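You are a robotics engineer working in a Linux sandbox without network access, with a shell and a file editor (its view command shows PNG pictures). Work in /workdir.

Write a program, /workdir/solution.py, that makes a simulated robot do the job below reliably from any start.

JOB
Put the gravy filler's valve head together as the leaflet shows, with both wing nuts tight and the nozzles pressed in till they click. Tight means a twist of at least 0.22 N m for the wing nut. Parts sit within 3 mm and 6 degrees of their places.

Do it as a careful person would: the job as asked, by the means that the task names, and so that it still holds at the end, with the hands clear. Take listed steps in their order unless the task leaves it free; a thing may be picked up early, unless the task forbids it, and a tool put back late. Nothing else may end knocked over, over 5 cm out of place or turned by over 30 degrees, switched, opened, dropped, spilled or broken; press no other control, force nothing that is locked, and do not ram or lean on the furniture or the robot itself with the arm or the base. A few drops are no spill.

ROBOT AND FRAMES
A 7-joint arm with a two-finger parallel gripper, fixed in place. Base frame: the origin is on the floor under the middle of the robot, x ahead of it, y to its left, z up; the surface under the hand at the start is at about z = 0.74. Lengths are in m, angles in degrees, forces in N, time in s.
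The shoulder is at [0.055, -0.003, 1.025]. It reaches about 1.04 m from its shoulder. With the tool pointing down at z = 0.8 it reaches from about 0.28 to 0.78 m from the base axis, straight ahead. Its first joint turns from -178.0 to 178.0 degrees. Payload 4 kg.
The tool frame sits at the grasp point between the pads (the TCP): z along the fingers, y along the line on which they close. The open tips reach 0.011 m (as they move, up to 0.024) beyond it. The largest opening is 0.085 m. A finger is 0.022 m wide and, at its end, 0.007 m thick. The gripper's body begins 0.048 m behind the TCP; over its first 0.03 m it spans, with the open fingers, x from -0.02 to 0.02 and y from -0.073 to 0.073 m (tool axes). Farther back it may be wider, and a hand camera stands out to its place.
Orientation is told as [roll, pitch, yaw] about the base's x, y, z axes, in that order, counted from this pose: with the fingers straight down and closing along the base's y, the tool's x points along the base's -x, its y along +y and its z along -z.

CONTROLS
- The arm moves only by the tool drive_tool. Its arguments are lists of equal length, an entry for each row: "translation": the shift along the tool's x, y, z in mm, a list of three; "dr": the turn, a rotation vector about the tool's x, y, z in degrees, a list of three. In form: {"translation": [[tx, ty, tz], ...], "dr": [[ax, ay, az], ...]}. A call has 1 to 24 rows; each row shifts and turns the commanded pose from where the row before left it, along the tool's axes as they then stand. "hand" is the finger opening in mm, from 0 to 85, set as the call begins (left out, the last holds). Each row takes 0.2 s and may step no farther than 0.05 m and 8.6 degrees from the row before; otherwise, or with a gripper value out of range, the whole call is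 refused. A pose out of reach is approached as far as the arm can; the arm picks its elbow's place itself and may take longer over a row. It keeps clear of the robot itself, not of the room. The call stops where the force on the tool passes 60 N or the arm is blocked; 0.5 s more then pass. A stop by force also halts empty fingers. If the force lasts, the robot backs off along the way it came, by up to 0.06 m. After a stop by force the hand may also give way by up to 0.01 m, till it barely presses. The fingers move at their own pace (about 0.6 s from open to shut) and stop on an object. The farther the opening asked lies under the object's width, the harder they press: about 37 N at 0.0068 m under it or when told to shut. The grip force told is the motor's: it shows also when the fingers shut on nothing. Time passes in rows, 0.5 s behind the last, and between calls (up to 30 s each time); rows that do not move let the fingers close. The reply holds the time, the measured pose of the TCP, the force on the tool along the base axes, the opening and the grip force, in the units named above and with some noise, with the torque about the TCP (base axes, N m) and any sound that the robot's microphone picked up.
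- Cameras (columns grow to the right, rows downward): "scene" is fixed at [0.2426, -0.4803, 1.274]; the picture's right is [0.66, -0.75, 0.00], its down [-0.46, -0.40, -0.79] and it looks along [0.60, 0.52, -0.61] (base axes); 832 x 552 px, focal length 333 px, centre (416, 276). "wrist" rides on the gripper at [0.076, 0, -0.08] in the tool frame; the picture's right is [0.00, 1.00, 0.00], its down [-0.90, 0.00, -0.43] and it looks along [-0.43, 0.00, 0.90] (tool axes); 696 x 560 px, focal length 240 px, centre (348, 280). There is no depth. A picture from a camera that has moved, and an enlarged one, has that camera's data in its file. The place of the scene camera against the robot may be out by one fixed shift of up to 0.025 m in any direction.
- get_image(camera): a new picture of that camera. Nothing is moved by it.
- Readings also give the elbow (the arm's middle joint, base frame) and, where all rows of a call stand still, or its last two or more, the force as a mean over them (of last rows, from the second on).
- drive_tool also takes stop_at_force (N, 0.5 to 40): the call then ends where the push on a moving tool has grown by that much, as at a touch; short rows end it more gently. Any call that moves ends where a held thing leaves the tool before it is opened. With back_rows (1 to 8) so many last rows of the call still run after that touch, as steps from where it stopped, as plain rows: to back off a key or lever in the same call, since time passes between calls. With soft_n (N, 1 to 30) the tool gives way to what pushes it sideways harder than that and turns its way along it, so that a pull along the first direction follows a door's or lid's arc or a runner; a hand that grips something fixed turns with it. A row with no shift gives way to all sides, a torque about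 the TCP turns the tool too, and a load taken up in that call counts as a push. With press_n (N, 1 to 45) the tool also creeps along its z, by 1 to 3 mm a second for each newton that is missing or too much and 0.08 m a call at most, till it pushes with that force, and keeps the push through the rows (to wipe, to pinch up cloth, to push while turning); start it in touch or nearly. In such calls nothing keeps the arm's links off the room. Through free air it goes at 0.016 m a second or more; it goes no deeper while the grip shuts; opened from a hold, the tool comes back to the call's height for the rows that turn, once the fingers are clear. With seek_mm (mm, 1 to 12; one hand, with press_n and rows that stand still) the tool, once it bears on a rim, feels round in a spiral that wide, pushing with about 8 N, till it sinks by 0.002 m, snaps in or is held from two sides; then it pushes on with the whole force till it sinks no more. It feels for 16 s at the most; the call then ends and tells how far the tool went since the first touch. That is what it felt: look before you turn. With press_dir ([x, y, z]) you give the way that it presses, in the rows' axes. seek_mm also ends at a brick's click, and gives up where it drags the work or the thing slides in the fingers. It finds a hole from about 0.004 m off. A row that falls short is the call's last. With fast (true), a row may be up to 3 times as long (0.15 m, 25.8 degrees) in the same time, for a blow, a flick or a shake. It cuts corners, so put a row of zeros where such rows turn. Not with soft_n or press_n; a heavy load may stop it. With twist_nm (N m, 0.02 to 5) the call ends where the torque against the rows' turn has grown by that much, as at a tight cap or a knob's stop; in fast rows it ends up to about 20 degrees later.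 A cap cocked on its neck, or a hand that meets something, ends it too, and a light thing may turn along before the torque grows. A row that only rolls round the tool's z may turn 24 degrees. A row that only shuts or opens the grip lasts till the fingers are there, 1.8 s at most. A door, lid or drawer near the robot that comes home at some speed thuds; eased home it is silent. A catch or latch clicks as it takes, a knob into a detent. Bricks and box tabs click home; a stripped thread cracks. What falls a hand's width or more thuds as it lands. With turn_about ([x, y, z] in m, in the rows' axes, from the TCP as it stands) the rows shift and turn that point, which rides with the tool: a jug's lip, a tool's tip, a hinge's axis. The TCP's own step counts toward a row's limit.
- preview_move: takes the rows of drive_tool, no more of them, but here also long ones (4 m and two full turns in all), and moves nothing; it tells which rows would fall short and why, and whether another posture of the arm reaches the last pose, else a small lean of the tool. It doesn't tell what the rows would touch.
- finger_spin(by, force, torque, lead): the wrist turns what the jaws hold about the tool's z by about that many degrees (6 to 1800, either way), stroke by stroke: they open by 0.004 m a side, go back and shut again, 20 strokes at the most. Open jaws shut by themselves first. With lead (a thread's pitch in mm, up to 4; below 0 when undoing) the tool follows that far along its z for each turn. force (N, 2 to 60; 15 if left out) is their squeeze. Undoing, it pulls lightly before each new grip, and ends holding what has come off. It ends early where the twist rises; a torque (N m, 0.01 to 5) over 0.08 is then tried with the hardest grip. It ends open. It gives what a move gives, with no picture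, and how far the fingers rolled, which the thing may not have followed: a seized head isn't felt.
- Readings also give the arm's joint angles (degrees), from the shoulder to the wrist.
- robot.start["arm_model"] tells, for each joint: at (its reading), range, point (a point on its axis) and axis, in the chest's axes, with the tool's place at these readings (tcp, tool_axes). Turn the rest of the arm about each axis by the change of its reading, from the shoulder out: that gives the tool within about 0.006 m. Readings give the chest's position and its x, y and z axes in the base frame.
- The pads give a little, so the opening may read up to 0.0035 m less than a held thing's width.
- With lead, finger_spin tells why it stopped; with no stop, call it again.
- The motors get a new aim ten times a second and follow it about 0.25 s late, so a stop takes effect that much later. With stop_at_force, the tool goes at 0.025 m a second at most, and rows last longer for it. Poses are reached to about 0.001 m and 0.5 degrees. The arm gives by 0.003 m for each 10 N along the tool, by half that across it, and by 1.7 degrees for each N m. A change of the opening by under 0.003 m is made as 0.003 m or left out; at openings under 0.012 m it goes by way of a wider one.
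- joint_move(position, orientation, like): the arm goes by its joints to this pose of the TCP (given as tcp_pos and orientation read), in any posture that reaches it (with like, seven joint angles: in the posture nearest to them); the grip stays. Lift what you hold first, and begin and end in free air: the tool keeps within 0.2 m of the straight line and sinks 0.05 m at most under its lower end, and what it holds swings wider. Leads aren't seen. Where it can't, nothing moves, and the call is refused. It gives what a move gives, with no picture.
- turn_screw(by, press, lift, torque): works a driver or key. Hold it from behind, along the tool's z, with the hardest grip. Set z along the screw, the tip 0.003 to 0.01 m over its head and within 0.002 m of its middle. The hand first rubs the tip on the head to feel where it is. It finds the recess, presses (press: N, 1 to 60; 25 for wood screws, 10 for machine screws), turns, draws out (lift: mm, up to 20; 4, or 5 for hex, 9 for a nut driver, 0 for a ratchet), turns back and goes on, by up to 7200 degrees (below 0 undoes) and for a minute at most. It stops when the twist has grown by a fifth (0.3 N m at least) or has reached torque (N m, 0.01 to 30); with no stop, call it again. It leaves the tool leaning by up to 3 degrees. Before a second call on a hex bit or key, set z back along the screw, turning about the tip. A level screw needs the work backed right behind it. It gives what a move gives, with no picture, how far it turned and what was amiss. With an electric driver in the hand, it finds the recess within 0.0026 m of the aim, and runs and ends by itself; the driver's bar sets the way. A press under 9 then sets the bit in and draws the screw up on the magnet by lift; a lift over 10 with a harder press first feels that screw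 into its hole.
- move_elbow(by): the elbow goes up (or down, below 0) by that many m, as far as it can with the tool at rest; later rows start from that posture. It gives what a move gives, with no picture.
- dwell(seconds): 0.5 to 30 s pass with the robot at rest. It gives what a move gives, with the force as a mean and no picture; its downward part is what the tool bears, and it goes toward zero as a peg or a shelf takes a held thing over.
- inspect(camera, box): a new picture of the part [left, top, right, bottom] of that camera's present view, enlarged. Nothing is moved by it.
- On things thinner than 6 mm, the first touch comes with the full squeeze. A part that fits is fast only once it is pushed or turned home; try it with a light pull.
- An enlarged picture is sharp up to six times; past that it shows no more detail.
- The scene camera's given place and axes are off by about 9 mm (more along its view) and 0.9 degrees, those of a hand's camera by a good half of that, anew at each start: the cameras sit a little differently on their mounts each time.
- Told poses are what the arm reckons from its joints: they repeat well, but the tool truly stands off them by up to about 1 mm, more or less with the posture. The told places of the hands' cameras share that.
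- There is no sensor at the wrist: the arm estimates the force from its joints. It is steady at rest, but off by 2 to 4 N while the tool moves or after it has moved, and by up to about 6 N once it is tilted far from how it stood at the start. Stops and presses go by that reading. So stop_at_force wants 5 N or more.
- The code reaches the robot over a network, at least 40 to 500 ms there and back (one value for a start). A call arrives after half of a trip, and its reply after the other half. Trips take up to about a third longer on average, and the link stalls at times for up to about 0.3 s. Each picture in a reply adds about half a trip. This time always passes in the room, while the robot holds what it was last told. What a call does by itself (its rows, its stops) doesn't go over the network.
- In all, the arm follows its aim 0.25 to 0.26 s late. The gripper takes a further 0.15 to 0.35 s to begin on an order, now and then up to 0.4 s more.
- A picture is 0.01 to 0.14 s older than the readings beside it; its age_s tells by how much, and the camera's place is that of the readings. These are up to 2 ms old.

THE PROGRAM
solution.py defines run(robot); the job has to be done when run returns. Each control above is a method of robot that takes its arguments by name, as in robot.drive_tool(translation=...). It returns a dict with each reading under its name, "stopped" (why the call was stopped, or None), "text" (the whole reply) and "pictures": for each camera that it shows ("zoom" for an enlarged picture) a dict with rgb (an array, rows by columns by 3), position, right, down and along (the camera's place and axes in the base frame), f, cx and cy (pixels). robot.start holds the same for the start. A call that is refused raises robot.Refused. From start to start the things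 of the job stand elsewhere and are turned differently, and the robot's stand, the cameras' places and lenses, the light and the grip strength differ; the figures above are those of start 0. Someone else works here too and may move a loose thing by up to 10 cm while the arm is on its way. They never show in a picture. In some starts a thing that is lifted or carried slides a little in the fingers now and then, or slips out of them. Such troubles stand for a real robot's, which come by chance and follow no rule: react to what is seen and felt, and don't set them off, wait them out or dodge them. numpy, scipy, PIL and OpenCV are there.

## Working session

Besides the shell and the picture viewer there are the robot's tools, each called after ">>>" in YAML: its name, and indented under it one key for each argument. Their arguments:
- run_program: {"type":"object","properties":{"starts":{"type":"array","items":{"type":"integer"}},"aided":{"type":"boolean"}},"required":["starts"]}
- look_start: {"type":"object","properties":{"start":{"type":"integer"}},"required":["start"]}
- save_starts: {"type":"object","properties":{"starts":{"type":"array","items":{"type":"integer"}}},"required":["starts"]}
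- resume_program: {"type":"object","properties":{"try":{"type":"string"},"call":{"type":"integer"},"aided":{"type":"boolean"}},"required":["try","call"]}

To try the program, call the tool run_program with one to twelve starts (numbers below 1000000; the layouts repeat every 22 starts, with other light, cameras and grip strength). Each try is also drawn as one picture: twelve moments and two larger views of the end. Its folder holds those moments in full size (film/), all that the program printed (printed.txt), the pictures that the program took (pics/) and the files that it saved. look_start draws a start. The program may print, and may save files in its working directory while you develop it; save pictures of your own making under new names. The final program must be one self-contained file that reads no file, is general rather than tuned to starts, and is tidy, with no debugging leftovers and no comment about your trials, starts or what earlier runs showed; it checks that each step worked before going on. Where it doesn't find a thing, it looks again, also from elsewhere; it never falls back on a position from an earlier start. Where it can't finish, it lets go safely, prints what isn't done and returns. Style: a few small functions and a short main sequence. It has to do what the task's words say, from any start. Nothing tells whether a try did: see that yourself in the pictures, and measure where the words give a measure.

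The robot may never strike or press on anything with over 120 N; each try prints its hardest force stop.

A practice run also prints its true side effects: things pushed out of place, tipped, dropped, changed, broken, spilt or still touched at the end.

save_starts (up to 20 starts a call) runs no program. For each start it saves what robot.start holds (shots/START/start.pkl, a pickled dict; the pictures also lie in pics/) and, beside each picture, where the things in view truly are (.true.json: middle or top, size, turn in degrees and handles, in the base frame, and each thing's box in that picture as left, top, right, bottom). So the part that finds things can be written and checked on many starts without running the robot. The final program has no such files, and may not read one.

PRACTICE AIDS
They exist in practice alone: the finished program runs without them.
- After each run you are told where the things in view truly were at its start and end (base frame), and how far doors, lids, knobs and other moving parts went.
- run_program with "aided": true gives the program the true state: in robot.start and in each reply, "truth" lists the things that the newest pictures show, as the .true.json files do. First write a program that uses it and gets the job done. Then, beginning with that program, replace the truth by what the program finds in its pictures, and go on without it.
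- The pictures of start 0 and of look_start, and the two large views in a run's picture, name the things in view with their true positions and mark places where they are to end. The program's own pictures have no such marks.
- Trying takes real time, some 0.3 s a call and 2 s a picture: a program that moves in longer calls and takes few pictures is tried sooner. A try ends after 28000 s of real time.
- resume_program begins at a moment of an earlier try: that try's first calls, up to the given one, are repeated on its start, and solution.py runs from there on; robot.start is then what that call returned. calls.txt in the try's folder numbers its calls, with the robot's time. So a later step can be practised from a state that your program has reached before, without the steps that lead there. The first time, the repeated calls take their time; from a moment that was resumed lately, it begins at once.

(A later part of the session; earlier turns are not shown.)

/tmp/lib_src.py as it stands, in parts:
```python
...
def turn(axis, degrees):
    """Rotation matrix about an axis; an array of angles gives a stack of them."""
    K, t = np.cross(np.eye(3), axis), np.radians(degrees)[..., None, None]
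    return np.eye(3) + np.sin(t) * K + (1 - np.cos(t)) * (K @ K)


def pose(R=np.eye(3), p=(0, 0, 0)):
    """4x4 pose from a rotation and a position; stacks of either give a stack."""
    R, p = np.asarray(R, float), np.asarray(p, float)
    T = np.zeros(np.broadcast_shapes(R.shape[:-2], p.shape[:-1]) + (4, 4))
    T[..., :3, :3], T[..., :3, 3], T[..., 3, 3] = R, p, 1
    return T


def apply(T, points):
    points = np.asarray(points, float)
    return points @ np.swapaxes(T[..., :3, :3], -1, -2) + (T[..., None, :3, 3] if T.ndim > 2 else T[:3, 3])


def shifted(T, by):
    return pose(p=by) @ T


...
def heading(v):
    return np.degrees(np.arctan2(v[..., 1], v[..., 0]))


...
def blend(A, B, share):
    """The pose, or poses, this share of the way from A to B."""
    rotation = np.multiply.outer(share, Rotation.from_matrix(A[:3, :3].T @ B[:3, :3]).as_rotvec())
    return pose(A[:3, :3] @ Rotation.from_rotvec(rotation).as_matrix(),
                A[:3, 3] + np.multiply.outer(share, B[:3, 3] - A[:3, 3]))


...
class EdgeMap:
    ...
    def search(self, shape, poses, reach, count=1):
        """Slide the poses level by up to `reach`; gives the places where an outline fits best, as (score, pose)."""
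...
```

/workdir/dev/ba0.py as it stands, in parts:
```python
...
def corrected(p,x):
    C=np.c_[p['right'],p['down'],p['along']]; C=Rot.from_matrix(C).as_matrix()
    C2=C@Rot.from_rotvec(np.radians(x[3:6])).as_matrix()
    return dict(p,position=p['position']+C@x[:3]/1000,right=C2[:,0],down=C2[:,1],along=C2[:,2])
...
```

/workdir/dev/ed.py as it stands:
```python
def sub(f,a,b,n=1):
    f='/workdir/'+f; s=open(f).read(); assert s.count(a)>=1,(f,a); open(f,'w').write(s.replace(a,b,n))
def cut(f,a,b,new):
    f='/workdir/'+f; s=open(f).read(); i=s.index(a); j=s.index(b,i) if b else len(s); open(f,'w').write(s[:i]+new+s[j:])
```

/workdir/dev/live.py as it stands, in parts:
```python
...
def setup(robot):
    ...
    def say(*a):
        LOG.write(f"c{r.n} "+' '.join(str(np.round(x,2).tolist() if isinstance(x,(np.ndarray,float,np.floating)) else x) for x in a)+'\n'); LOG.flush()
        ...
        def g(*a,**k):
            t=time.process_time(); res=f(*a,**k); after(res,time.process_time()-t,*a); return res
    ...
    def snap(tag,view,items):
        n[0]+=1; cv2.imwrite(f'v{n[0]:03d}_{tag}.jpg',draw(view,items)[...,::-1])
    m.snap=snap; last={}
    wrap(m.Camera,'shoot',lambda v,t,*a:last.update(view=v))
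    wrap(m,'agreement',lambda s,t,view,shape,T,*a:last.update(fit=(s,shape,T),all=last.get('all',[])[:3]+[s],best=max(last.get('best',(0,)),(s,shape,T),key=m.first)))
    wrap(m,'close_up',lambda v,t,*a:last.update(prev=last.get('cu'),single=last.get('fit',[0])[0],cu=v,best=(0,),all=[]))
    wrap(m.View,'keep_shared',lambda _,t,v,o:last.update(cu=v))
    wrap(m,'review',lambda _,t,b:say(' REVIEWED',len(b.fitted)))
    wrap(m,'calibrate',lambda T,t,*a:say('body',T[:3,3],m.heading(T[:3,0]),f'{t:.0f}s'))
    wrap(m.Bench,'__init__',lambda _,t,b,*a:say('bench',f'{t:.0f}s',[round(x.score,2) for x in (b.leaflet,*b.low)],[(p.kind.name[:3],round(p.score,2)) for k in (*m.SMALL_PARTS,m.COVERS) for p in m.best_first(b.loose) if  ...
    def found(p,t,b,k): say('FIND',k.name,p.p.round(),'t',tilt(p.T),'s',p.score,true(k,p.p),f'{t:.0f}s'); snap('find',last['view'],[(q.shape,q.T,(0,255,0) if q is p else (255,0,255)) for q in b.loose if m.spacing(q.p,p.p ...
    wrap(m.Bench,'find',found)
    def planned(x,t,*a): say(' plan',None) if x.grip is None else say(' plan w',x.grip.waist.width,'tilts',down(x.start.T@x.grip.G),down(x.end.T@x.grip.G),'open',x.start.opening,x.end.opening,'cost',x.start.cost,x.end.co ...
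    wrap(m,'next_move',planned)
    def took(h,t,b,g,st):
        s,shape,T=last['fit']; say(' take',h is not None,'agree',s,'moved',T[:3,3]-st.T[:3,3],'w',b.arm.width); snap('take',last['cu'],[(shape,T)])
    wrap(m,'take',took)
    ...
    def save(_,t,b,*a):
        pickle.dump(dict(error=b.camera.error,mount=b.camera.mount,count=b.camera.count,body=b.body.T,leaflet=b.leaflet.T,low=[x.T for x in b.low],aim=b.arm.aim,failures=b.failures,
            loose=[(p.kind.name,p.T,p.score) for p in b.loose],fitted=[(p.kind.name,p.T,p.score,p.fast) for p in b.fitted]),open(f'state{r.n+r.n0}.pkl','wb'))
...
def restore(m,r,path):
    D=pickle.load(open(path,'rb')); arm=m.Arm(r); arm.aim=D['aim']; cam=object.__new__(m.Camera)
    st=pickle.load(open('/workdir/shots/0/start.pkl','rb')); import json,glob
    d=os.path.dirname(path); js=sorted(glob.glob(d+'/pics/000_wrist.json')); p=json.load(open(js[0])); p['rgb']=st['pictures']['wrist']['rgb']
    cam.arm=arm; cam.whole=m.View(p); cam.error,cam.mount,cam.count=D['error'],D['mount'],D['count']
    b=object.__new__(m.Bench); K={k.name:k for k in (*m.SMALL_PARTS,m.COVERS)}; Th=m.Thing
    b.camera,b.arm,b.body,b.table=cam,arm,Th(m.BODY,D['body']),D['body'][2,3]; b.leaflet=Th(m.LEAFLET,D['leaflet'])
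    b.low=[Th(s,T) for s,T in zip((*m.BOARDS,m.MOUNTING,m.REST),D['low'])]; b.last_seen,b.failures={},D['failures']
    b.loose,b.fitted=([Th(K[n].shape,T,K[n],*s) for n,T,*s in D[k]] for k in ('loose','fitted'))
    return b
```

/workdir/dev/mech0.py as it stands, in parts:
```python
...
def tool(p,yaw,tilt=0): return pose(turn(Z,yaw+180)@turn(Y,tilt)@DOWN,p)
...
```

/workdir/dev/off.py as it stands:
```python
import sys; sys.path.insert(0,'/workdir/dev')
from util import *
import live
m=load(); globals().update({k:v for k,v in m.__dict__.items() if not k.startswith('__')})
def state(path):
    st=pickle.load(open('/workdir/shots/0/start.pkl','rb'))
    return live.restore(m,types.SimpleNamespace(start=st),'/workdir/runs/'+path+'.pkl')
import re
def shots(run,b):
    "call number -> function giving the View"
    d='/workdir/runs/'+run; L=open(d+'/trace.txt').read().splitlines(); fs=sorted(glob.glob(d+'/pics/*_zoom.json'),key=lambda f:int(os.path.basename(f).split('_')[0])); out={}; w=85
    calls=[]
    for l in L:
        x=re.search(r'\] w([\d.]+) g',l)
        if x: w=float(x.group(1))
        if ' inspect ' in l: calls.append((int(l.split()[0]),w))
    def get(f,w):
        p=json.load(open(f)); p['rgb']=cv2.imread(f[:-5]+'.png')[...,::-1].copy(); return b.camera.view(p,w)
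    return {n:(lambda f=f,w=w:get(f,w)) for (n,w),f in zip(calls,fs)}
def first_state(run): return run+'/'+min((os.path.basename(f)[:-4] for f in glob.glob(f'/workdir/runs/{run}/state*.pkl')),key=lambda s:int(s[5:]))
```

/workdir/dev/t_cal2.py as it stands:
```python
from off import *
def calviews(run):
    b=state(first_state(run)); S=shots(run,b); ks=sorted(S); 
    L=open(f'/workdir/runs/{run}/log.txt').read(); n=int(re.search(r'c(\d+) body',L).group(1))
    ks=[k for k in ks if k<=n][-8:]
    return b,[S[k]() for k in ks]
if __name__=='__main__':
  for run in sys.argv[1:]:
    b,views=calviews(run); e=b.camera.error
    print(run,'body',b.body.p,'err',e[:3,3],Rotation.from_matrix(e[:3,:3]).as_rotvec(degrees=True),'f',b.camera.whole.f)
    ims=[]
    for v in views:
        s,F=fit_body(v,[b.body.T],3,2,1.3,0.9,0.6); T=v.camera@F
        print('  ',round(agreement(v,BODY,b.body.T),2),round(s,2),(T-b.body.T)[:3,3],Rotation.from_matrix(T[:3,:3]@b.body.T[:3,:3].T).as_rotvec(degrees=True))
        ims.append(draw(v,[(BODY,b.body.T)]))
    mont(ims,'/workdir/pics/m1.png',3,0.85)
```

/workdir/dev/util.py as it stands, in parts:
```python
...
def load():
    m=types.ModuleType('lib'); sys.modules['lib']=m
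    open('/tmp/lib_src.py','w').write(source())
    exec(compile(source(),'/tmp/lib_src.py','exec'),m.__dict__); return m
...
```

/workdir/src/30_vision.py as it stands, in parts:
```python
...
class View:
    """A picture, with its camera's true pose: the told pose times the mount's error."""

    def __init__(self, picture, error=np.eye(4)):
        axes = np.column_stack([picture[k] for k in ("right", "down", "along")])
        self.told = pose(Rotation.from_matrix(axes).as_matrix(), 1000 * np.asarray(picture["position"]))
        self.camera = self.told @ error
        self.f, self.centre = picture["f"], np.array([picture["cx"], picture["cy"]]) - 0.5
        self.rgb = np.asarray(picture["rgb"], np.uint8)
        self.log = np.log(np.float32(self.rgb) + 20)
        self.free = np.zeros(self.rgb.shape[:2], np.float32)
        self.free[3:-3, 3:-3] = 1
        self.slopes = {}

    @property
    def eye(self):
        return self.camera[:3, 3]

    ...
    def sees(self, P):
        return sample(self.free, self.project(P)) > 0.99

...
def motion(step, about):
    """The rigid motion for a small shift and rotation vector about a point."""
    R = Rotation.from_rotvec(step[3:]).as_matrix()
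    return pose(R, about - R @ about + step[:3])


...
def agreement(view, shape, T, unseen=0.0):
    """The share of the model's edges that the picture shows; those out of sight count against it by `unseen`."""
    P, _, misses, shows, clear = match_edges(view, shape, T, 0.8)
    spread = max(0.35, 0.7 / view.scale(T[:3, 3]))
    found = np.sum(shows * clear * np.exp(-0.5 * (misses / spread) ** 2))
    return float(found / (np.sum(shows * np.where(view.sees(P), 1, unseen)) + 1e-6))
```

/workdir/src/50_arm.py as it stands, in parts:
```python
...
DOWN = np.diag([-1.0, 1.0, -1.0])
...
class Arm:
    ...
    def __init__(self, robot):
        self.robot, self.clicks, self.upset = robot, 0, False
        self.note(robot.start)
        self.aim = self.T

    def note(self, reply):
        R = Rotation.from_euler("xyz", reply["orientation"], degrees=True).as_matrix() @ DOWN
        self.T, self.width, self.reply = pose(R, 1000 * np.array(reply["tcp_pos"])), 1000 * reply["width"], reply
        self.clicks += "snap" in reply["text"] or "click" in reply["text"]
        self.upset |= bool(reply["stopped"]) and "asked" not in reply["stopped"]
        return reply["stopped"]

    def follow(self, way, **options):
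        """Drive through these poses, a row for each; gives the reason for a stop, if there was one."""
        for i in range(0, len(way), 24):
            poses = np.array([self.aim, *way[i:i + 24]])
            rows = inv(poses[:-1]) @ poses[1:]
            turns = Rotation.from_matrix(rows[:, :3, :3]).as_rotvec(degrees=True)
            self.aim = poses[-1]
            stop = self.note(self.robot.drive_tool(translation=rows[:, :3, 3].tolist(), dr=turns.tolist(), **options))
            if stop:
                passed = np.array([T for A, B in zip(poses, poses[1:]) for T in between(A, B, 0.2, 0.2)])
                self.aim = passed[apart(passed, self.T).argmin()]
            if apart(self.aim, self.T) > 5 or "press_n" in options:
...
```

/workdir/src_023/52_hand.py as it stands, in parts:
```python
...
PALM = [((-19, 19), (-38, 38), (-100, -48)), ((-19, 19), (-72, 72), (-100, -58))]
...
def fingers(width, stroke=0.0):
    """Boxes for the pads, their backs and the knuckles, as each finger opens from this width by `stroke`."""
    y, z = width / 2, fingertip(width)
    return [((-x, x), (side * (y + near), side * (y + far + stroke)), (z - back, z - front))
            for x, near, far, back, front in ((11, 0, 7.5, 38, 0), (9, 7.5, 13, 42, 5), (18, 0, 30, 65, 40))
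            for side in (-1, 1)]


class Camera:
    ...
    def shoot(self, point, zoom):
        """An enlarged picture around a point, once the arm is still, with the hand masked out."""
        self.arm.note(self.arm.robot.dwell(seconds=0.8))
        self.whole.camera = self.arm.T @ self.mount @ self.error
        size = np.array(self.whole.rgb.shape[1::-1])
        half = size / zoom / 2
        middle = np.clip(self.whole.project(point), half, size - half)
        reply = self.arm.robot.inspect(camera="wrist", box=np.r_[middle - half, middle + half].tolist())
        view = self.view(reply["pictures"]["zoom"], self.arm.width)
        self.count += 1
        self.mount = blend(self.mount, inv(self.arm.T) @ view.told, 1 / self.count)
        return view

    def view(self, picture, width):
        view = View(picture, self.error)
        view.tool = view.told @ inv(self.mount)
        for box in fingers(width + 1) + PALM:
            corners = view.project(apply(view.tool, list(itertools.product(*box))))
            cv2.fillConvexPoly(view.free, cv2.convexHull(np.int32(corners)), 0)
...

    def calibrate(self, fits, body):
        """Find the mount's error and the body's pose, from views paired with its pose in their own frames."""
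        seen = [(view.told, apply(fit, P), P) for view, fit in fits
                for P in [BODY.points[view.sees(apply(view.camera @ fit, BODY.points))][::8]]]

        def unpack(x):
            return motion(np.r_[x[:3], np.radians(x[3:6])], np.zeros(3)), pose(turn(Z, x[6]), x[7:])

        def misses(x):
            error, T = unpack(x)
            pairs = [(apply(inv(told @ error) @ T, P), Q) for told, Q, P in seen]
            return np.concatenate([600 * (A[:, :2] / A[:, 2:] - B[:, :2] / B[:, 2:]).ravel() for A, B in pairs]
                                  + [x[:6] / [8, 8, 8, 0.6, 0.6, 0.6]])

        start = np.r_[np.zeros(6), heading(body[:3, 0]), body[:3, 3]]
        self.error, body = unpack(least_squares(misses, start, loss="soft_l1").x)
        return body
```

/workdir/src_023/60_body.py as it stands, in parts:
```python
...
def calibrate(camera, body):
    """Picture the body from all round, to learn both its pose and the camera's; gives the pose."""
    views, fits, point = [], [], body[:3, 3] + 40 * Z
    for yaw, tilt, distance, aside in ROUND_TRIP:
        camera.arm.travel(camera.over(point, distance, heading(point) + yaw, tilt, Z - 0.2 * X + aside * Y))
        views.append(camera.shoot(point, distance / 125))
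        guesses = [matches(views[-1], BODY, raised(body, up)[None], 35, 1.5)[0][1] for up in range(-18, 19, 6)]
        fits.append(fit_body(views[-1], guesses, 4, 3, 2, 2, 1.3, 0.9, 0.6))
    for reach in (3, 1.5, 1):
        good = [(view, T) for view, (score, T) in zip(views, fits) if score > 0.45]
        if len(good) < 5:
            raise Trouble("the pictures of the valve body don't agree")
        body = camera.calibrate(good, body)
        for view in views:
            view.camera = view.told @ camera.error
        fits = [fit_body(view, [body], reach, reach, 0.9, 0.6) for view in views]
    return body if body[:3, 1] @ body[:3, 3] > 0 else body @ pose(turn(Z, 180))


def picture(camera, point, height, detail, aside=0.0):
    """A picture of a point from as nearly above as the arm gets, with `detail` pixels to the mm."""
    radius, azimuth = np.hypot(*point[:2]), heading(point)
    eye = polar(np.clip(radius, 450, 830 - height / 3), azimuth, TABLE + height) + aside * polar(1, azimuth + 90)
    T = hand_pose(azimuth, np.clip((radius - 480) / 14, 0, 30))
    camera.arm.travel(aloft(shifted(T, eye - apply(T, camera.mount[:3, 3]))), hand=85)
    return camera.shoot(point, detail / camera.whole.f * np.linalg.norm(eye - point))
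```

```bash
cd /workdir && cp -r src src_024 && python - <<'EOF'
exec(open('dev/ed.py').read())
sub('src/30_vision.py','''    """A picture, with its camera's true pose: the told pose times the mount's error."""

    def __init__(self, picture, error=np.eye(4)):
        axes = np.column_stack([picture[k] for k in ("right", "down", "along")])
        self.told = pose(Rotation.from_matrix(axes).as_matrix(), 1000 * np.asarray(picture["position"]))
        self.camera = self.told @ error
''','''    """A picture, with its camera's pose as told and as corrected. `free` marks the pixels that count."""

    def __init__(self, picture):
        axes = np.column_stack([picture[k] for k in ("right", "down", "along")])
        self.told = self.camera = pose(Rotation.from_matrix(axes).as_matrix(), 1000 * np.asarray(picture["position"]))
''')
sub('src/50_arm.py','''        self.robot, self.clicks, self.upset = robot, 0, False
        self.note(robot.start)
        self.aim = self.T

    def note(self, reply):
        R = Rotation.from_euler("xyz", reply["orientation"], degrees=True).as_matrix() @ DOWN
        self.T, self.width, self.reply = pose(R, 1000 * np.array(reply["tcp_pos"])), 1000 * reply["width"], reply
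''','''        self.robot, self.clicks, self.upset = robot, 0, False
        self.offsets = np.zeros(7)   # by how much the joints stand off their readings
        self.note(robot.start)
        self.aim = self.T

    def swing(self, joints):
        """The tool's motion from the posture of the arm's model to these joint angles."""
        start, model = self.robot.start, self.robot.start["arm_model"]
        points, turns = 1000 * np.add(start["chest position"], model["point"]), np.subtract(joints, model["at"])
        return np.linalg.multi_dot([pose(R, point - R @ point)
                                    for point, R in zip(points, map(turn, model["axis"], turns))])

    def bias(self, joints):
        """The motion from the told pose of the tool to its true one."""
        return self.swing(joints + self.offsets) @ inv(self.swing(joints))

    def note(self, reply):
        R = Rotation.from_euler("xyz", reply["orientation"], degrees=True).as_matrix() @ DOWN
        self.reply, self.joints, self.width = reply, np.array(reply["joint angles"]), 1000 * reply["width"]
        self.told = pose(R, 1000 * np.array(reply["tcp_pos"]))
        self.T = self.bias(self.joints) @ self.told
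''')
sub('src/52_hand.py','''        view = self.view(reply["pictures"]["zoom"], self.arm.width)
        self.count += 1
        self.mount = blend(self.mount, inv(self.arm.T) @ view.told, 1 / self.count)
        return view

    def view(self, picture, width):
        view = View(picture, self.error)
        view.tool = view.told @ inv(self.mount)
        for box in fingers(width + 1) + PALM:
''','''        view = self.view(reply["pictures"]["zoom"], self.arm.joints, self.arm.width)
        self.count += 1
        self.mount = blend(self.mount, inv(self.arm.told) @ view.told, 1 / self.count)
        return view

    def correct(self, view):
        """Give a view the true poses of its camera and of the tool."""
        true = self.arm.bias(view.joints) @ view.told
        view.camera, view.tool = true @ self.error, true @ inv(self.mount)

    def view(self, picture, joints, width):
        view = View(picture)
        view.joints = joints
        self.correct(view)
        for box in fingers(width + 1) + PALM:
''')
cut('src/52_hand.py','    def calibrate(self, fits, body):',None,'''    def calibrate(self, fits, body):
        """Find the mount's error, the joints' offsets and the body's pose, from views paired with its pose in their frames."""
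        seen = [(view, apply(fit, P), P) for view, fit in fits
                for P in [BODY.points[view.sees(apply(view.camera @ fit, BODY.points))][::8]]]

        def adopt(x):
            self.error, self.arm.offsets = motion(np.r_[x[:3], np.radians(x[3:6])], np.zeros(3)), x[6:13]
            for view, _ in fits:
                self.correct(view)
            return pose(turn(Z, x[13]), x[14:])

        def misses(x):
            T = adopt(x)
            pairs = [(apply(inv(view.camera) @ T, P), Q) for view, Q, P in seen]
            return np.concatenate([600 * (A[:, :2] / A[:, 2:] - B[:, :2] / B[:, 2:]).ravel() for A, B in pairs]
                                  + [x[:13] / np.repeat([8, 0.6, 0.04], [3, 3, 7])])

        return adopt(least_squares(misses, np.r_[np.zeros(13), heading(body[:3, 0]), body[:3, 3]], loss="soft_l1").x)
''')
sub('src/60_body.py','''            view.camera = view.told @ camera.error
''','''            camera.correct(view)
''')
sub('dev/live.py','error=b.camera.error,','error=b.camera.error,offsets=b.arm.offsets,')
sub('dev/live.py',"arm.aim=D['aim'];","arm.aim=D['aim']; arm.offsets=D.get('offsets',np.zeros(7));")
sub('dev/live.py',"say('body',T[:3,3],m.heading(T[:3,0]),","say('body',T[:3,3],m.heading(T[:3,0]),a[0].arm.offsets,")
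cut('dev/off.py','def shots(run,b):','def first_state','''def shots(run,b):
    "call number -> function giving the View"
    d='/workdir/runs/'+run; L=open(d+'/trace.txt').read().splitlines(); fs=sorted(glob.glob(d+'/pics/*_zoom.json'),key=lambda f:int(os.path.basename(f).split('_')[0])); out={}; w=85
    calls=[]
    for l in L:
        x=re.search(r'\\] w([\\d.]+) g.*? q(\\[.*?\\])',l)
        if x: w=float(x.group(1)); q=np.array(eval(x.group(2)),float)
        if ' inspect ' in l: calls.append((int(l.split()[0]),q,w))
    def get(f,q,w):
        p=json.load(open(f)); p['rgb']=cv2.imread(f[:-5]+'.png')[...,::-1].copy(); return b.camera.view(p,q,w)
    return {n:(lambda f=f,q=q,w=w:get(f,q,w)) for (n,q,w),f in zip(calls,fs)}
''')
EOF
python - <<'EOF'
import pickle,glob,numpy as np
for s in range(22):
    st=pickle.load(open(f'/workdir/shots/{s}/start.pkl','rb')); print(s,st['chest position'],st['chest axes'],st['joint angles'],st['arm_model']['at'][:3],st['arm_model']['point'][1])
print(st.keys())
EOF
cat > dev/t_cal6.py <<'EOF'
from t_cal2 import *
res={}
for d in sorted(glob.glob('/workdir/runs/02[034]_*'),reverse=True):
    run=os.path.basename(d)
    if any(run.split('_')[1]==k.split('_')[1] for k in res): continue
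    b,views=calviews(run); cam=b.camera; old=b.body.T; cam.error=np.eye(4); cam.arm.offsets=np.zeros(7)
    it=iter(views); cam.arm.travel=lambda *a,**k:None
    def shoot(*a): v=next(it); cam.correct(v); return v
    cam.shoot=shoot; t0=time.time()
    T=calibrate(cam,shifted(old,np.array([8,-6,9.]))); t=np.round(old[:3,3]/50)*50; t[2]=740
    print(run,'old',old[:3,3]-t,'new',T[:3,3]-t,cam.arm.offsets,np.round([agreement(v,BODY,T) for v in views],2),round(time.time()-t0),flush=True)
    res[run]=dict(body=T,error=cam.error,offsets=cam.arm.offsets)
pickle.dump(res,open('/workdir/dev/recal.pkl','wb'))
EOF
cd dev && OMP_NUM_THREADS=1 python t_cal6.py
```

```text
0 [-0.0001, -0.0, 1.0247] [[1.0, 0.0, 0.0], [0.0, 1.0, 0.0], [0.0, 0.0, 1.0]] [-57.7, 18.1, -93.7, 88.0, 18.1, 93.1, 144.8] [-57.67, 18.14, -93.71] [0.0555, -0.0029, 0.0]
1 [-0.0001, 0.0, 1.0247] [[1.0, -0.0004, 0.0], [0.0004, 1.0, 0.0], [0.0, 0.0, 1.0]] [-16.3, 13.6, 28.6, 78.5, -6.6, 89.4, -135.7] [-16.35, 13.58, 28.63] [0.0585, -0.0052, 0.0]
2 [-0.0002, 0.0, 1.025] [[1.0, -0.0004, 0.0], [0.0004, 1.0, 0.0], [0.0, 0.0, 1.0]] [-8.4, 27.8, 37.0, 75.7, -16.4, 81.7, -135.5] [-8.35, 27.79, 36.99] [0.0592, -0.0053, 0.0]
3 [0.0002, 0.0002, 1.0246] [[1.0, -0.0004, 0.0], [0.0004, 1.0, 0.0], [0.0, 0.0, 1.0]] [-35.8, 23.5, -63.5, 87.7, 21.1, 81.9, 151.2] [-35.78, 23.55, -63.47] [0.0569, -0.0044, 0.0]
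4 [0.0001, -0.0002, 1.0247] [[1.0, -0.0004, 0.0], [0.0004, 1.0, 0.0], [0.0, 0.0, 1.0]] [7.6, 12.6, 32.5, 77.4, -6.7, 91.9, -156.0] [7.64, 12.62, 32.48] [0.0607, -0.0053, 0.0]
5 [-0.0001, 0.0003, 1.0249] [[1.0, -0.0004, 0.0], [0.0004, 1.0, 0.0], [0.0, 0.0, 1.0]] [-32.8, 22.4, 20.9, 78.7, -7.9, 80.2, -126.4] [-32.84, 22.42, 20.92] [0.0571, -0.0045, 0.0]
6 [0.0, -0.0001, 1.0247] [[1.0, -0.0004, 0.0], [0.0004, 1.0, 0.0], [0.0, 0.0, 1.0]] [3.5, 27.4, -31.7, 67.1, 14.0, 89.1, 147.6] [3.54, 27.42, -31.65] [0.0603, -0.0054, 0.0]
7 [0.0, -0.0, 1.0248] [[1.0, 0.0, 0.0], [0.0, 1.0, 0.0], [0.0, 0.0, 1.0]] [53.5, 14.9, 0.6, 81.0, -0.2, 84.1, 127.3] [53.51, 14.93, 0.64] [0.0643, -0.0032, 0.0]
8 [0.0001, -0.0, 1.0249] [[1.0, -0.0004, 0.0], [0.0004, 1.0, 0.0], [0.0, 0.0, 1.0]] [-37.5, 15.1, 12.2, 80.2, -3.2, 85.0, -130.4] [-37.53, 15.13, 12.24] [0.0567, -0.0043, 0.0]
9 [-0.0001, 0.0001, 1.0247] [[1.0, 0.0, 0.0], [0.0, 1.0, 0.0], [0.0, 0.0, 1.0]] [123.8, -41.1, 77.9, 81.2, 41.6, 104.5, 142.8] [123.81, -41.06, 77.9] [0.0645, 0.003, 0.0]
10 [-0.0, -0.0001, 1.0247] [[1.0, -0.0004, 0.0], [0.0004, 1.0, 0.0], [0.0, 0.0, 1.0]] [-9.8, 22.2, -45.7, 80.6, 15.9, 83.9, 144.6] [-9.76, 22.15, -45.66] [0.0591, -0.0053, 0.0]
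11 [0.0001, -0.0002, 1.0247] [[1.0, -0.0004, 0.0], [0.0004, 1.0, 0.0], [0.0, 0.0, 1.0]] [13.6, 12.1, 27.4, 82.7, -5.7, 86.5, -166.5] [13.64, 12.07, 27.39] [0.0613, -0.0052, 0.0]
12 [0.0, 0.0001, 1.0249] [[1.0, 0.0004, 0.0], [-0.0004, 1.0, 0.0], [0.0, 0.0, 1.0]] [-63.6, 21.1, 0.3, 82.0, -0.1, 76.9, -116.1] [-63.56, 21.13, 0.34] [0.0552, -0.0024, 0.0]
13 [-0.0, 0.0, 1.0249] [[1.0, -0.0004, 0.0], [0.0004, 1.0, 0.0], [0.0, 0.0, 1.0]] [-34.5, 34.3, -67.1, 84.0, 31.6, 82.4, 147.0] [-34.54, 34.31, -67.13] [0.0569, -0.0044, 0.0]
14 [0.0002, -0.0, 1.0248] [[1.0, -0.0004, 0.0], [0.0004, 1.0, 0.0], [0.0, 0.0, 1.0]] [0.2, 28.9, -38.8, 66.5, 17.6, 90.2, 144.6] [0.2, 28.87, -38.84] [0.06, -0.0054, 0.0]
15 [-0.0, -0.0001, 1.0248] [[1.0, -0.0004, 0.0], [0.0004, 1.0, 0.0], [0.0, 0.0, 1.0]] [-15.6, 16.9, -45.1, 92.1, 12.3, 76.1, 148.8] [-15.62, 16.95, -45.08] [0.0585, -0.0052, 0.0]
16 [0.0002, 0.0001, 1.0249] [[1.0, -0.0004, 0.0], [0.0004, 1.0, 0.0], [0.0, 0.0, 1.0]] [-29.7, 24.8, -68.9, 82.9, 23.1, 87.9, 141.8] [-29.66, 24.82, -68.91] [0.0573, -0.0047, 0.0]
17 [-0.0, 0.0001, 1.0249] [[1.0, -0.0004, 0.0], [0.0004, 1.0, 0.0], [0.0, 0.0, 1.0]] [106.4, -22.8, 74.0, 93.5, 21.9, 92.9, 147.5] [106.39, -22.76, 74.02] [0.0652, 0.0015, 0.0]
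18 [0.0, 0.0, 1.0249] [[1.0, -0.0004, 0.0], [0.0004, 1.0, 0.0], [0.0, 0.0, 1.0]] [-29.2, 26.0, 18.7, 68.9, -8.0, 86.4, -133.3] [-29.18, 25.96, 18.75] [0.0574, -0.0047, 0.0]
19 [0.0, 0.0001, 1.0247] [[1.0, -0.0004, 0.0], [0.0004, 1.0, 0.0], [0.0, 0.0, 1.0]] [-1.1, 11.9, 17.2, 82.0, -3.5, 86.5, -161.9] [-1.07, 11.94, 17.24] [0.0599, -0.0054, 0.0]
20 [0.0001, -0.0002, 1.0249] [[1.0, -0.0004, 0.0], [0.0004, 1.0, 0.0], [0.0, 0.0, 1.0]] [47.7, 11.1, 0.6, 80.5, -0.1, 88.3, 133.0] [47.68, 11.13, 0.61] [0.064, -0.0036, 0.0]
21 [-0.0, -0.0001, 1.0246] [[1.0, 0.0, 0.0], [0.0, 1.0, 0.0], [0.0, 0.0, 1.0]] [63.1, 12.4, -1.9, 95.3, 0.4, 72.2, 114.9] [63.06, 12.44, -1.91] [0.0648, -0.0024, 0.0]
dict_keys(['stopped', 'text', 'time_s', 'tcp_pos', 'orientation', 'contact_force', 'wrist_torque', 'width', 'gripper_force', 'joint angles', 'elbow', 'chest position', 'chest axes', 'pictures', 'arm_model'])
024_start60 old [ 0.25 -0.04  0.35] new [ 0.27 -0.34  0.44] [-0.   -0.04  0.06  0.02 -0.03  0.   -0.  ] [0.58 0.82 0.79 0.75 0.77 0.75 0.8  0.76] 18
024_start59 old [-1.25  1.35  1.17] new [-0.55 -0.13  0.45] [ 0.   -0.    0.13 -0.02  0.   -0.06 -0.19] [0.56 0.77 0.71 0.63 0.65 0.68 0.69 0.7 ] 17
024_start57 old [-3.09 -0.83  2.95] new [ 0.04 -0.22  0.74] [ 0.   -0.19  0.05 -0.08 -0.12 -0.15 -0.37] [0.6  0.66 0.74 0.81 0.72 0.72 0.76 0.73] 17
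024_start55 old [ 0.91 -0.06 -0.49] new [0.47 0.3  0.97] [-0.   -0.09  0.03 -0.02 -0.07  0.13  0.02] [0.65 0.72 0.77 0.75 0.74 0.68 0.77 0.77] 17
024_start54 old [-0.15 -0.79  0.92] new [ 0.28 -0.5   0.41] [-0.   -0.02 -0.02  0.   -0.01 -0.04  0.03] [0.58 0.76 0.77 0.81 0.73 0.74 0.77 0.77] 18
024_start50 old [-0.77 -0.16  0.72] new [-0.22 -0.55  0.42] [ 0.   -0.02  0.08 -0.02 -0.06 -0.01  0.02] [0.53 0.65 0.69 0.75 0.66 0.67 0.69 0.67] 18
024_start49 old [-1.09 -1.53  0.48] new [-0.26 -1.39  0.2 ] [-0.   -0.08  0.    0.03 -0.08 -0.06  0.  ] [0.6  0.78 0.72 0.67 0.68 0.69 0.68 0.6 ] 17
024_start47 old [-0.29  0.05  0.08] new [-0.37 -0.17  0.3 ] [-0.   -0.04  0.05  0.02 -0.03  0.01 -0.02] [0.55 0.69 0.66 0.73 0.62 0.65 0.68 0.69] 18
024_start42 old [-0.01 -0.28  0.19] new [-0.14 -0.51  0.41] [-0.   -0.02  0.04  0.01 -0.01  0.02 -0.35] [0.59 0.71 0.72 0.75 0.68 0.71 0.72 0.73] 18
024_start36 old [-1.3  -0.42  0.71] new [-0.47 -0.77  0.33] [-0.   -0.09  0.07  0.03 -0.03 -0.07  0.02] [0.61 0.69 0.79 0.8  0.71 0.71 0.82 0.75] 17
024_start31 old [0.39 0.26 0.18] new [ 0.51 -0.08  0.25] [ 0.   -0.02 -0.   -0.01  0.05  0.01  0.02] [0.6  0.8  0.8  0.72 0.79 0.76 0.81 0.78] 16
024_start26 old [-1.18  0.34  0.66] new [ 0.06 -0.6   0.6 ] [-0.   -0.19  0.1  -0.01  0.02 -0.02 -0.  ] [0.6  0.71 0.74 0.74 0.72 0.66 0.75 0.74] 17
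023_start46 old [0.27 0.81 0.47] new [0.33 0.42 0.66] [-0.   -0.    0.04 -0.01  0.    0.02  0.01] [0.61 0.7  0.71 0.75 0.71 0.69 0.79 0.73] 16
023_start44 old [ 0.23 -0.92  0.16] new [-0.01 -0.77  0.84] [ 0.   -0.07  0.01  0.01 -0.01  0.05 -0.04] [0.63 0.71 0.73 0.72 0.68 0.67 0.73 0.73] 19
023_start39 old [0.68 0.05 0.5 ] new [ 0.7  -0.2   0.26] [ 0.    0.01  0.01  0.02  0.02 -0.03  0.01] [0.62 0.72 0.74 0.79 0.76 0.67 0.77 0.76] 18
023_start34 old [-0.09 -0.37  0.33] new [-0.34 -0.24  0.08] [-0.    0.04 -0.05  0.02  0.1  -0.01 -0.02] [0.63 0.76 0.68 0.81 0.7  0.64 0.77 0.68] 18
023_start30 old [ 1.13 -0.23 -0.58] new [ 0.25 -0.4   0.37] [-0.   -0.04  0.02  0.03  0.06  0.07 -0.02] [0.66 0.81 0.78 0.75 0.74 0.78 0.78 0.78] 18
023_start29 old [ 0.91 -0.78  0.23] new [ 0.91 -0.35 -0.15] [ 0.   -0.02  0.04  0.07 -0.13 -0.05  0.01] [0.62 0.74 0.75 0.7  0.71 0.64 0.77 0.74] 17
020_start9 old [ 0.56 -0.15  0.07] new [0.43 0.73 0.03] [ 0.   -0.01 -0.07  0.03 -0.02 -0.01 -0.02] [0.57 0.8  0.74 0.79 0.75 0.57 0.78 0.77] 19
020_start3 old [-0.   -0.38  0.47] new [ 0.27 -0.14  0.69] [-0.   -0.08  0.01 -0.   -0.03  0.01  0.01] [0.62 0.76 0.78 0.81 0.75 0.77 0.79 0.76] 16
020_start11 old [ 0.26 -0.68 -0.05] new [ 0.08 -0.24  0.39] [-0.    0.06 -0.11 -0.08  0.1   0.07  0.01] [0.64 0.74 0.74 0.75 0.71 0.68 0.79 0.77] 17
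020_start10 old [-0.99  0.38  0.43] new [-0.52  0.39  0.26] [ 0.   -0.    0.02 -0.04 -0.03  0.01 -0.06] [0.55 0.69 0.71 0.74 0.65 0.68 0.72 0.71] 18
020_start1 old [ 0.23 -0.15 -0.25] new [-0.29 -0.27 -0.13] [-0.    0.05 -0.01  0.02  0.02  0.01  0.03] [0.6  0.74 0.77 0.74 0.76 0.71 0.81 0.78] 17
020_start0 old [-0.07  0.13  0.36] new [-0.07  0.49  0.65] [ 0.   -0.02 -0.04 -0.02  0.02  0.03  0.01] [0.59 0.74 0.76 0.78 0.69 0.7  0.78 0.74] 17
```

```bash
cd /workdir && python - <<'EOF'
exec(open('dev/ed.py').read())
cut('src/52_hand.py','        def adopt(x):',None,'''        def adopt(x):
            self.error = motion(np.r_[x[:3], np.radians(x[3:6])], np.zeros(3))
            self.arm.offsets = np.r_[0, x[6:11], 0]   # those of the outer joints only move the body and the mount
            for view, _ in fits:
                self.correct(view)
            return pose(turn(Z, x[11]), x[12:])

        def misses(x):
            T = adopt(x)
            pairs = [(apply(inv(view.camera) @ T, P), Q) for view, Q, P in seen]
            return np.concatenate([600 * (A[:, :2] / A[:, 2:] - B[:, :2] / B[:, 2:]).ravel() for A, B in pairs]
                                  + [x[:11] / np.repeat([8, 0.6, 0.04], [3, 3, 5])])

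        start = np.r_[np.zeros(11), heading(body[:3, 0]), body[:3, 3]]
        return adopt(least_squares(misses, start, x_scale="jac", loss="soft_l1").x)
''')
EOF
cd dev && OMP_NUM_THREADS=1 python t_cal6.py | cut -c1-170; cd ../runs; grep -h -A1 " hand True" 02[34]_*/log.txt >/dev/null; python - <<'EOF'
import glob,re,collections,numpy as np
D=collections.defaultdict(list)
for f in glob.glob('/workdir/runs/02[034]_*/log.txt'):
    for l in open(f):
        if 'FIND' in l: k=re.search(r'FIND ([a-z ]+) \[',l).group(1)
        x=re.search(r'insert (\w+) (\[.*?\]) (\[.*?\])',l)
        if x: D[k].append((eval(x.group(2))[2],eval(x.group(3))[2]))
for k,v in D.items():
    v=np.array(v); print(k,len(v),'dz',np.percentile(v[:,0],[0,5,25,50,75,95,100]).round(1),'F',np.percentile(v[:,1],[0,5,25,50,75,95,100]).round(1))
EOF
```

```text
024_start60 old [ 0.25 -0.04  0.35] new [ 0.27 -0.34  0.44] [ 0.   -0.04  0.06  0.02 -0.03  0.    0.  ] [0.58 0.82 0.79 0.75 0.77 0.75 0.8  0.76] 14
024_start59 old [-1.25  1.35  1.17] new [-0.53 -0.08  0.47] [ 0.    0.    0.13 -0.03  0.   -0.06  0.  ] [0.56 0.77 0.71 0.64 0.65 0.68 0.69 0.7 ] 15
024_start57 old [-3.09 -0.83  2.95] new [ 0.   -0.06  0.69] [ 0.   -0.18  0.03 -0.09 -0.12 -0.14  0.  ] [0.59 0.67 0.75 0.81 0.71 0.72 0.75 0.72] 14
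024_start55 old [ 0.91 -0.06 -0.49] new [0.46 0.3  0.98] [ 0.   -0.1   0.03 -0.02 -0.07  0.14  0.  ] [0.65 0.72 0.77 0.75 0.74 0.68 0.77 0.77] 15
024_start54 old [-0.15 -0.79  0.92] new [ 0.29 -0.5   0.42] [ 0.   -0.02 -0.02  0.   -0.01 -0.04  0.  ] [0.58 0.76 0.77 0.81 0.73 0.74 0.77 0.77] 14
024_start50 old [-0.77 -0.16  0.72] new [-0.22 -0.55  0.41] [ 0.   -0.02  0.08 -0.02 -0.06 -0.01  0.  ] [0.53 0.65 0.69 0.75 0.66 0.67 0.69 0.66] 14
024_start49 old [-1.09 -1.53  0.48] new [-0.26 -1.39  0.19] [ 0.   -0.08  0.    0.03 -0.08 -0.06  0.  ] [0.6  0.78 0.72 0.67 0.68 0.69 0.68 0.6 ] 13
024_start47 old [-0.29  0.05  0.08] new [-0.37 -0.18  0.3 ] [ 0.   -0.04  0.05  0.02 -0.03  0.01  0.  ] [0.55 0.69 0.66 0.73 0.62 0.64 0.68 0.69] 15
024_start42 old [-0.01 -0.28  0.19] new [-0.14 -0.52  0.4 ] [ 0.   -0.01  0.04  0.01 -0.02  0.02  0.  ] [0.59 0.71 0.72 0.75 0.68 0.71 0.72 0.72] 14
024_start36 old [-1.3  -0.42  0.71] new [-0.47 -0.77  0.33] [ 0.   -0.09  0.07  0.03 -0.03 -0.07  0.  ] [0.61 0.69 0.79 0.8  0.71 0.71 0.82 0.75] 14
024_start31 old [0.39 0.26 0.18] new [ 0.51 -0.08  0.26] [ 0.   -0.02 -0.   -0.01  0.05  0.01  0.  ] [0.6  0.8  0.8  0.72 0.79 0.76 0.81 0.78] 14
024_start26 old [-1.18  0.34  0.66] new [ 0.06 -0.6   0.59] [ 0.   -0.19  0.1  -0.01  0.02 -0.02  0.  ] [0.6  0.71 0.74 0.74 0.72 0.66 0.75 0.74] 15
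023_start46 old [0.27 0.81 0.47] new [0.32 0.43 0.66] [ 0.   -0.    0.04 -0.01  0.    0.02  0.  ] [0.61 0.7  0.71 0.75 0.71 0.69 0.79 0.73] 14
023_start44 old [ 0.23 -0.92  0.16] new [-0.02 -0.76  0.84] [ 0.   -0.07  0.01  0.01 -0.01  0.05  0.  ] [0.63 0.71 0.72 0.72 0.68 0.67 0.73 0.73] 13
023_start39 old [0.68 0.05 0.5 ] new [ 0.7  -0.2   0.26] [ 0.    0.01  0.01  0.02  0.02 -0.03  0.  ] [0.62 0.72 0.74 0.79 0.76 0.67 0.77 0.75] 13
023_start34 old [-0.09 -0.37  0.33] new [-0.34 -0.24  0.09] [ 0.    0.04 -0.05  0.01  0.1  -0.01  0.  ] [0.63 0.76 0.68 0.81 0.7  0.64 0.77 0.67] 13
023_start30 old [ 1.13 -0.23 -0.58] new [ 0.25 -0.4   0.38] [ 0.   -0.04  0.02  0.03  0.06  0.07  0.  ] [0.66 0.81 0.78 0.75 0.74 0.78 0.78 0.78] 14
023_start29 old [ 0.91 -0.78  0.23] new [ 0.91 -0.34 -0.15] [ 0.   -0.02  0.04  0.07 -0.13 -0.05  0.  ] [0.62 0.74 0.75 0.7  0.71 0.64 0.77 0.74] 14
020_start9 old [ 0.56 -0.15  0.07] new [0.43 0.74 0.02] [ 0.   -0.01 -0.07  0.03 -0.02 -0.01  0.  ] [0.57 0.8  0.74 0.79 0.75 0.57 0.77 0.77] 14
020_start3 old [-0.   -0.38  0.47] new [ 0.27 -0.14  0.69] [ 0.   -0.08  0.01 -0.   -0.03  0.01  0.  ] [0.62 0.76 0.78 0.81 0.75 0.77 0.79 0.76] 13
020_start11 old [ 0.26 -0.68 -0.05] new [ 0.08 -0.24  0.39] [ 0.    0.06 -0.11 -0.08  0.1   0.07  0.  ] [0.64 0.74 0.74 0.75 0.71 0.68 0.79 0.77] 14
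020_start10 old [-0.99  0.38  0.43] new [-0.52  0.4   0.29] [ 0.   -0.    0.02 -0.04 -0.03  0.01  0.  ] [0.55 0.7  0.71 0.74 0.65 0.68 0.72 0.71] 13
020_start1 old [ 0.23 -0.15 -0.25] new [-0.29 -0.27 -0.12] [ 0.    0.05 -0.01  0.02  0.02  0.01  0.  ] [0.6  0.74 0.77 0.74 0.76 0.71 0.8  0.78] 13
020_start0 old [-0.07  0.13  0.36] new [-0.07  0.49  0.65] [ 0.   -0.02 -0.04 -0.02  0.02  0.03  0.  ] [0.59 0.74 0.76 0.78 0.69 0.7  0.78 0.74] 14
valve seat 84 dz [-1.1 -0.4  0.   0.2  0.4  0.8  1.4] F [-1.1  0.1  1.5  3.2  4.4  6.   7.1]
poppet 84 dz [-1.2 -0.4 -0.1  0.1  0.3  0.8  1.4] F [-0.5  1.1  2.1  3.1  4.6  6.9 10.8]
spring 119 dz [-32.3 -16.   -1.1   0.    0.9  19.4  21.6] F [-1.2 -0.1  1.4  3.   5.2  9.2 11.6]
sight tube 85 dz [-1.2 -0.4 -0.1  0.1  0.3  1.  48.5] F [-1.4 -0.   1.8  2.6  4.2  6.6  8.3]
cover 26 dz [-0.2 -0.1  0.2  0.6  0.8  1.1  6.5] F [-1.9 -1.   0.7  1.2  2.7  5.7  7.2]
wing nut 42 dz [-1.3 -0.9 -0.1  0.   0.4  0.7  0.9] F [-1.  -0.4  1.   2.   3.5  5.5  7.1]
nozzle 52 dz [-3.  -2.3 -0.3  0.3  0.7  1.   1.3] F [-1.3 -0.2  1.7  3.8  4.8  6.4 11.1]
```

```bash
cd /workdir/runs; python - <<'EOF'
import glob,re,collections,numpy as np
for f in sorted(glob.glob('/workdir/runs/02[034]_*/log.txt')):
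    n=0; bad=[]
    for l in open(f):
        if 'FIND' in l: k=re.search(r'FIND ([a-z ]+) \[',l).group(1)
        x=re.search(r'insert (\w+) (\[.*?\]) (\[.*?\])',l)
        if x and (abs(eval(x.group(2))[2])>1.6): bad.append((k,l.split()[0],x.group(1),eval(x.group(2))[2]))
    if bad: print(f,len(bad),bad[:8])
EOF
```

```text
/workdir/runs/020_start10/log.txt 1 [('sight tube', 'c385', 'False', 17.5)]
/workdir/runs/023_start31/log.txt 1 [('sight tube', 'c479', 'False', 48.5)]
/workdir/runs/023_start34/log.txt 1 [('spring', 'c308', 'True', -2.0)]
/workdir/runs/023_start36/log.txt 1 [('cover', 'c791', 'False', 6.5)]
/workdir/runs/023_start46/log.txt 2 [('nozzle', 'c929', 'True', -1.7), ('nozzle', 'c982', 'True', -2.6)]
/workdir/runs/024_start26/log.txt 5 [('spring', 'c389', 'False', 5.6), ('spring', 'c473', 'True', -8.9), ('spring', 'c513', 'True', -24.9), ('nozzle', 'c1256', 'True', -3.0), ('nozzle', 'c1347', 'True', -2.4)]
/workdir/runs/024_start31/log.txt 7 [('spring', 'c466', 'True', -9.3), ('spring', 'c505', 'True', -6.7), ('spring', 'c556', 'False', 5.6), ('spring', 'c600', 'False', 9.3), ('spring', 'c644', 'True', -2.8), ('nozzle', 'c1301', 'True', -2.2), ('nozzle', 'c1337', 'True', -2.0)]
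/workdir/runs/024_start36/log.txt 4 [('spring', 'c387', 'False', 19.6), ('spring', 'c429', 'True', -2.9), ('spring', 'c481', 'True', -5.5), ('spring', 'c529', 'True', -2.6)]
/workdir/runs/024_start42/log.txt 3 [('spring', 'c399', 'False', 16.0), ('spring', 'c442', 'False', 9.5), ('spring', 'c484', 'False', 11.0)]
/workdir/runs/024_start47/log.txt 4 [('spring', 'c382', 'False', 10.6), ('spring', 'c425', 'False', 8.2), ('spring', 'c468', 'True', -9.4), ('spring', 'c516', 'True', -18.1)]
/workdir/runs/024_start49/log.txt 5 [('spring', 'c387', 'True', -32.3), ('spring', 'c432', 'True', -7.0), ('spring', 'c472', 'True', -7.3), ('spring', 'c533', 'True', -6.0), ('spring', 'c732', 'True', -2.2)]
/workdir/runs/024_start50/log.txt 2 [('spring', 'c419', 'False', 19.9), ('spring', 'c461', 'True', -9.6)]
/workdir/runs/024_start54/log.txt 3 [('spring', 'c410', 'False', 12.3), ('spring', 'c453', 'False', 9.8), ('spring', 'c535', 'False', 20.2)]
/workdir/runs/024_start55/log.txt 4 [('spring', 'c382', 'False', 20.0), ('spring', 'c425', 'False', 10.4), ('spring', 'c468', 'True', -2.5), ('spring', 'c668', 'True', -1.7)]
/workdir/runs/024_start57/log.txt 8 [('spring', 'c582', 'True', -11.6), ('spring', 'c717', 'False', 19.9), ('spring', 'c759', 'True', -20.8), ('spring', 'c798', 'False', 8.7), ('spring', 'c841', 'False', 13.2), ('spring', 'c885', 'True', -15.8), ('spring', 'c933', 'False', 2.6), ('nozzle', 'c1684', 'True', -1.8)]
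/workdir/runs/024_start59/log.txt 5 [('spring', 'c349', 'False', 19.4), ('spring', 'c405', 'False', 21.6), ('spring', 'c448', 'True', -9.0), ('spring', 'c488', 'True', -7.4), ('spring', 'c555', 'True', -17.4)]
/workdir/runs/024_start60/log.txt 1 [('spring', 'c344', 'True', -26.1)]
```

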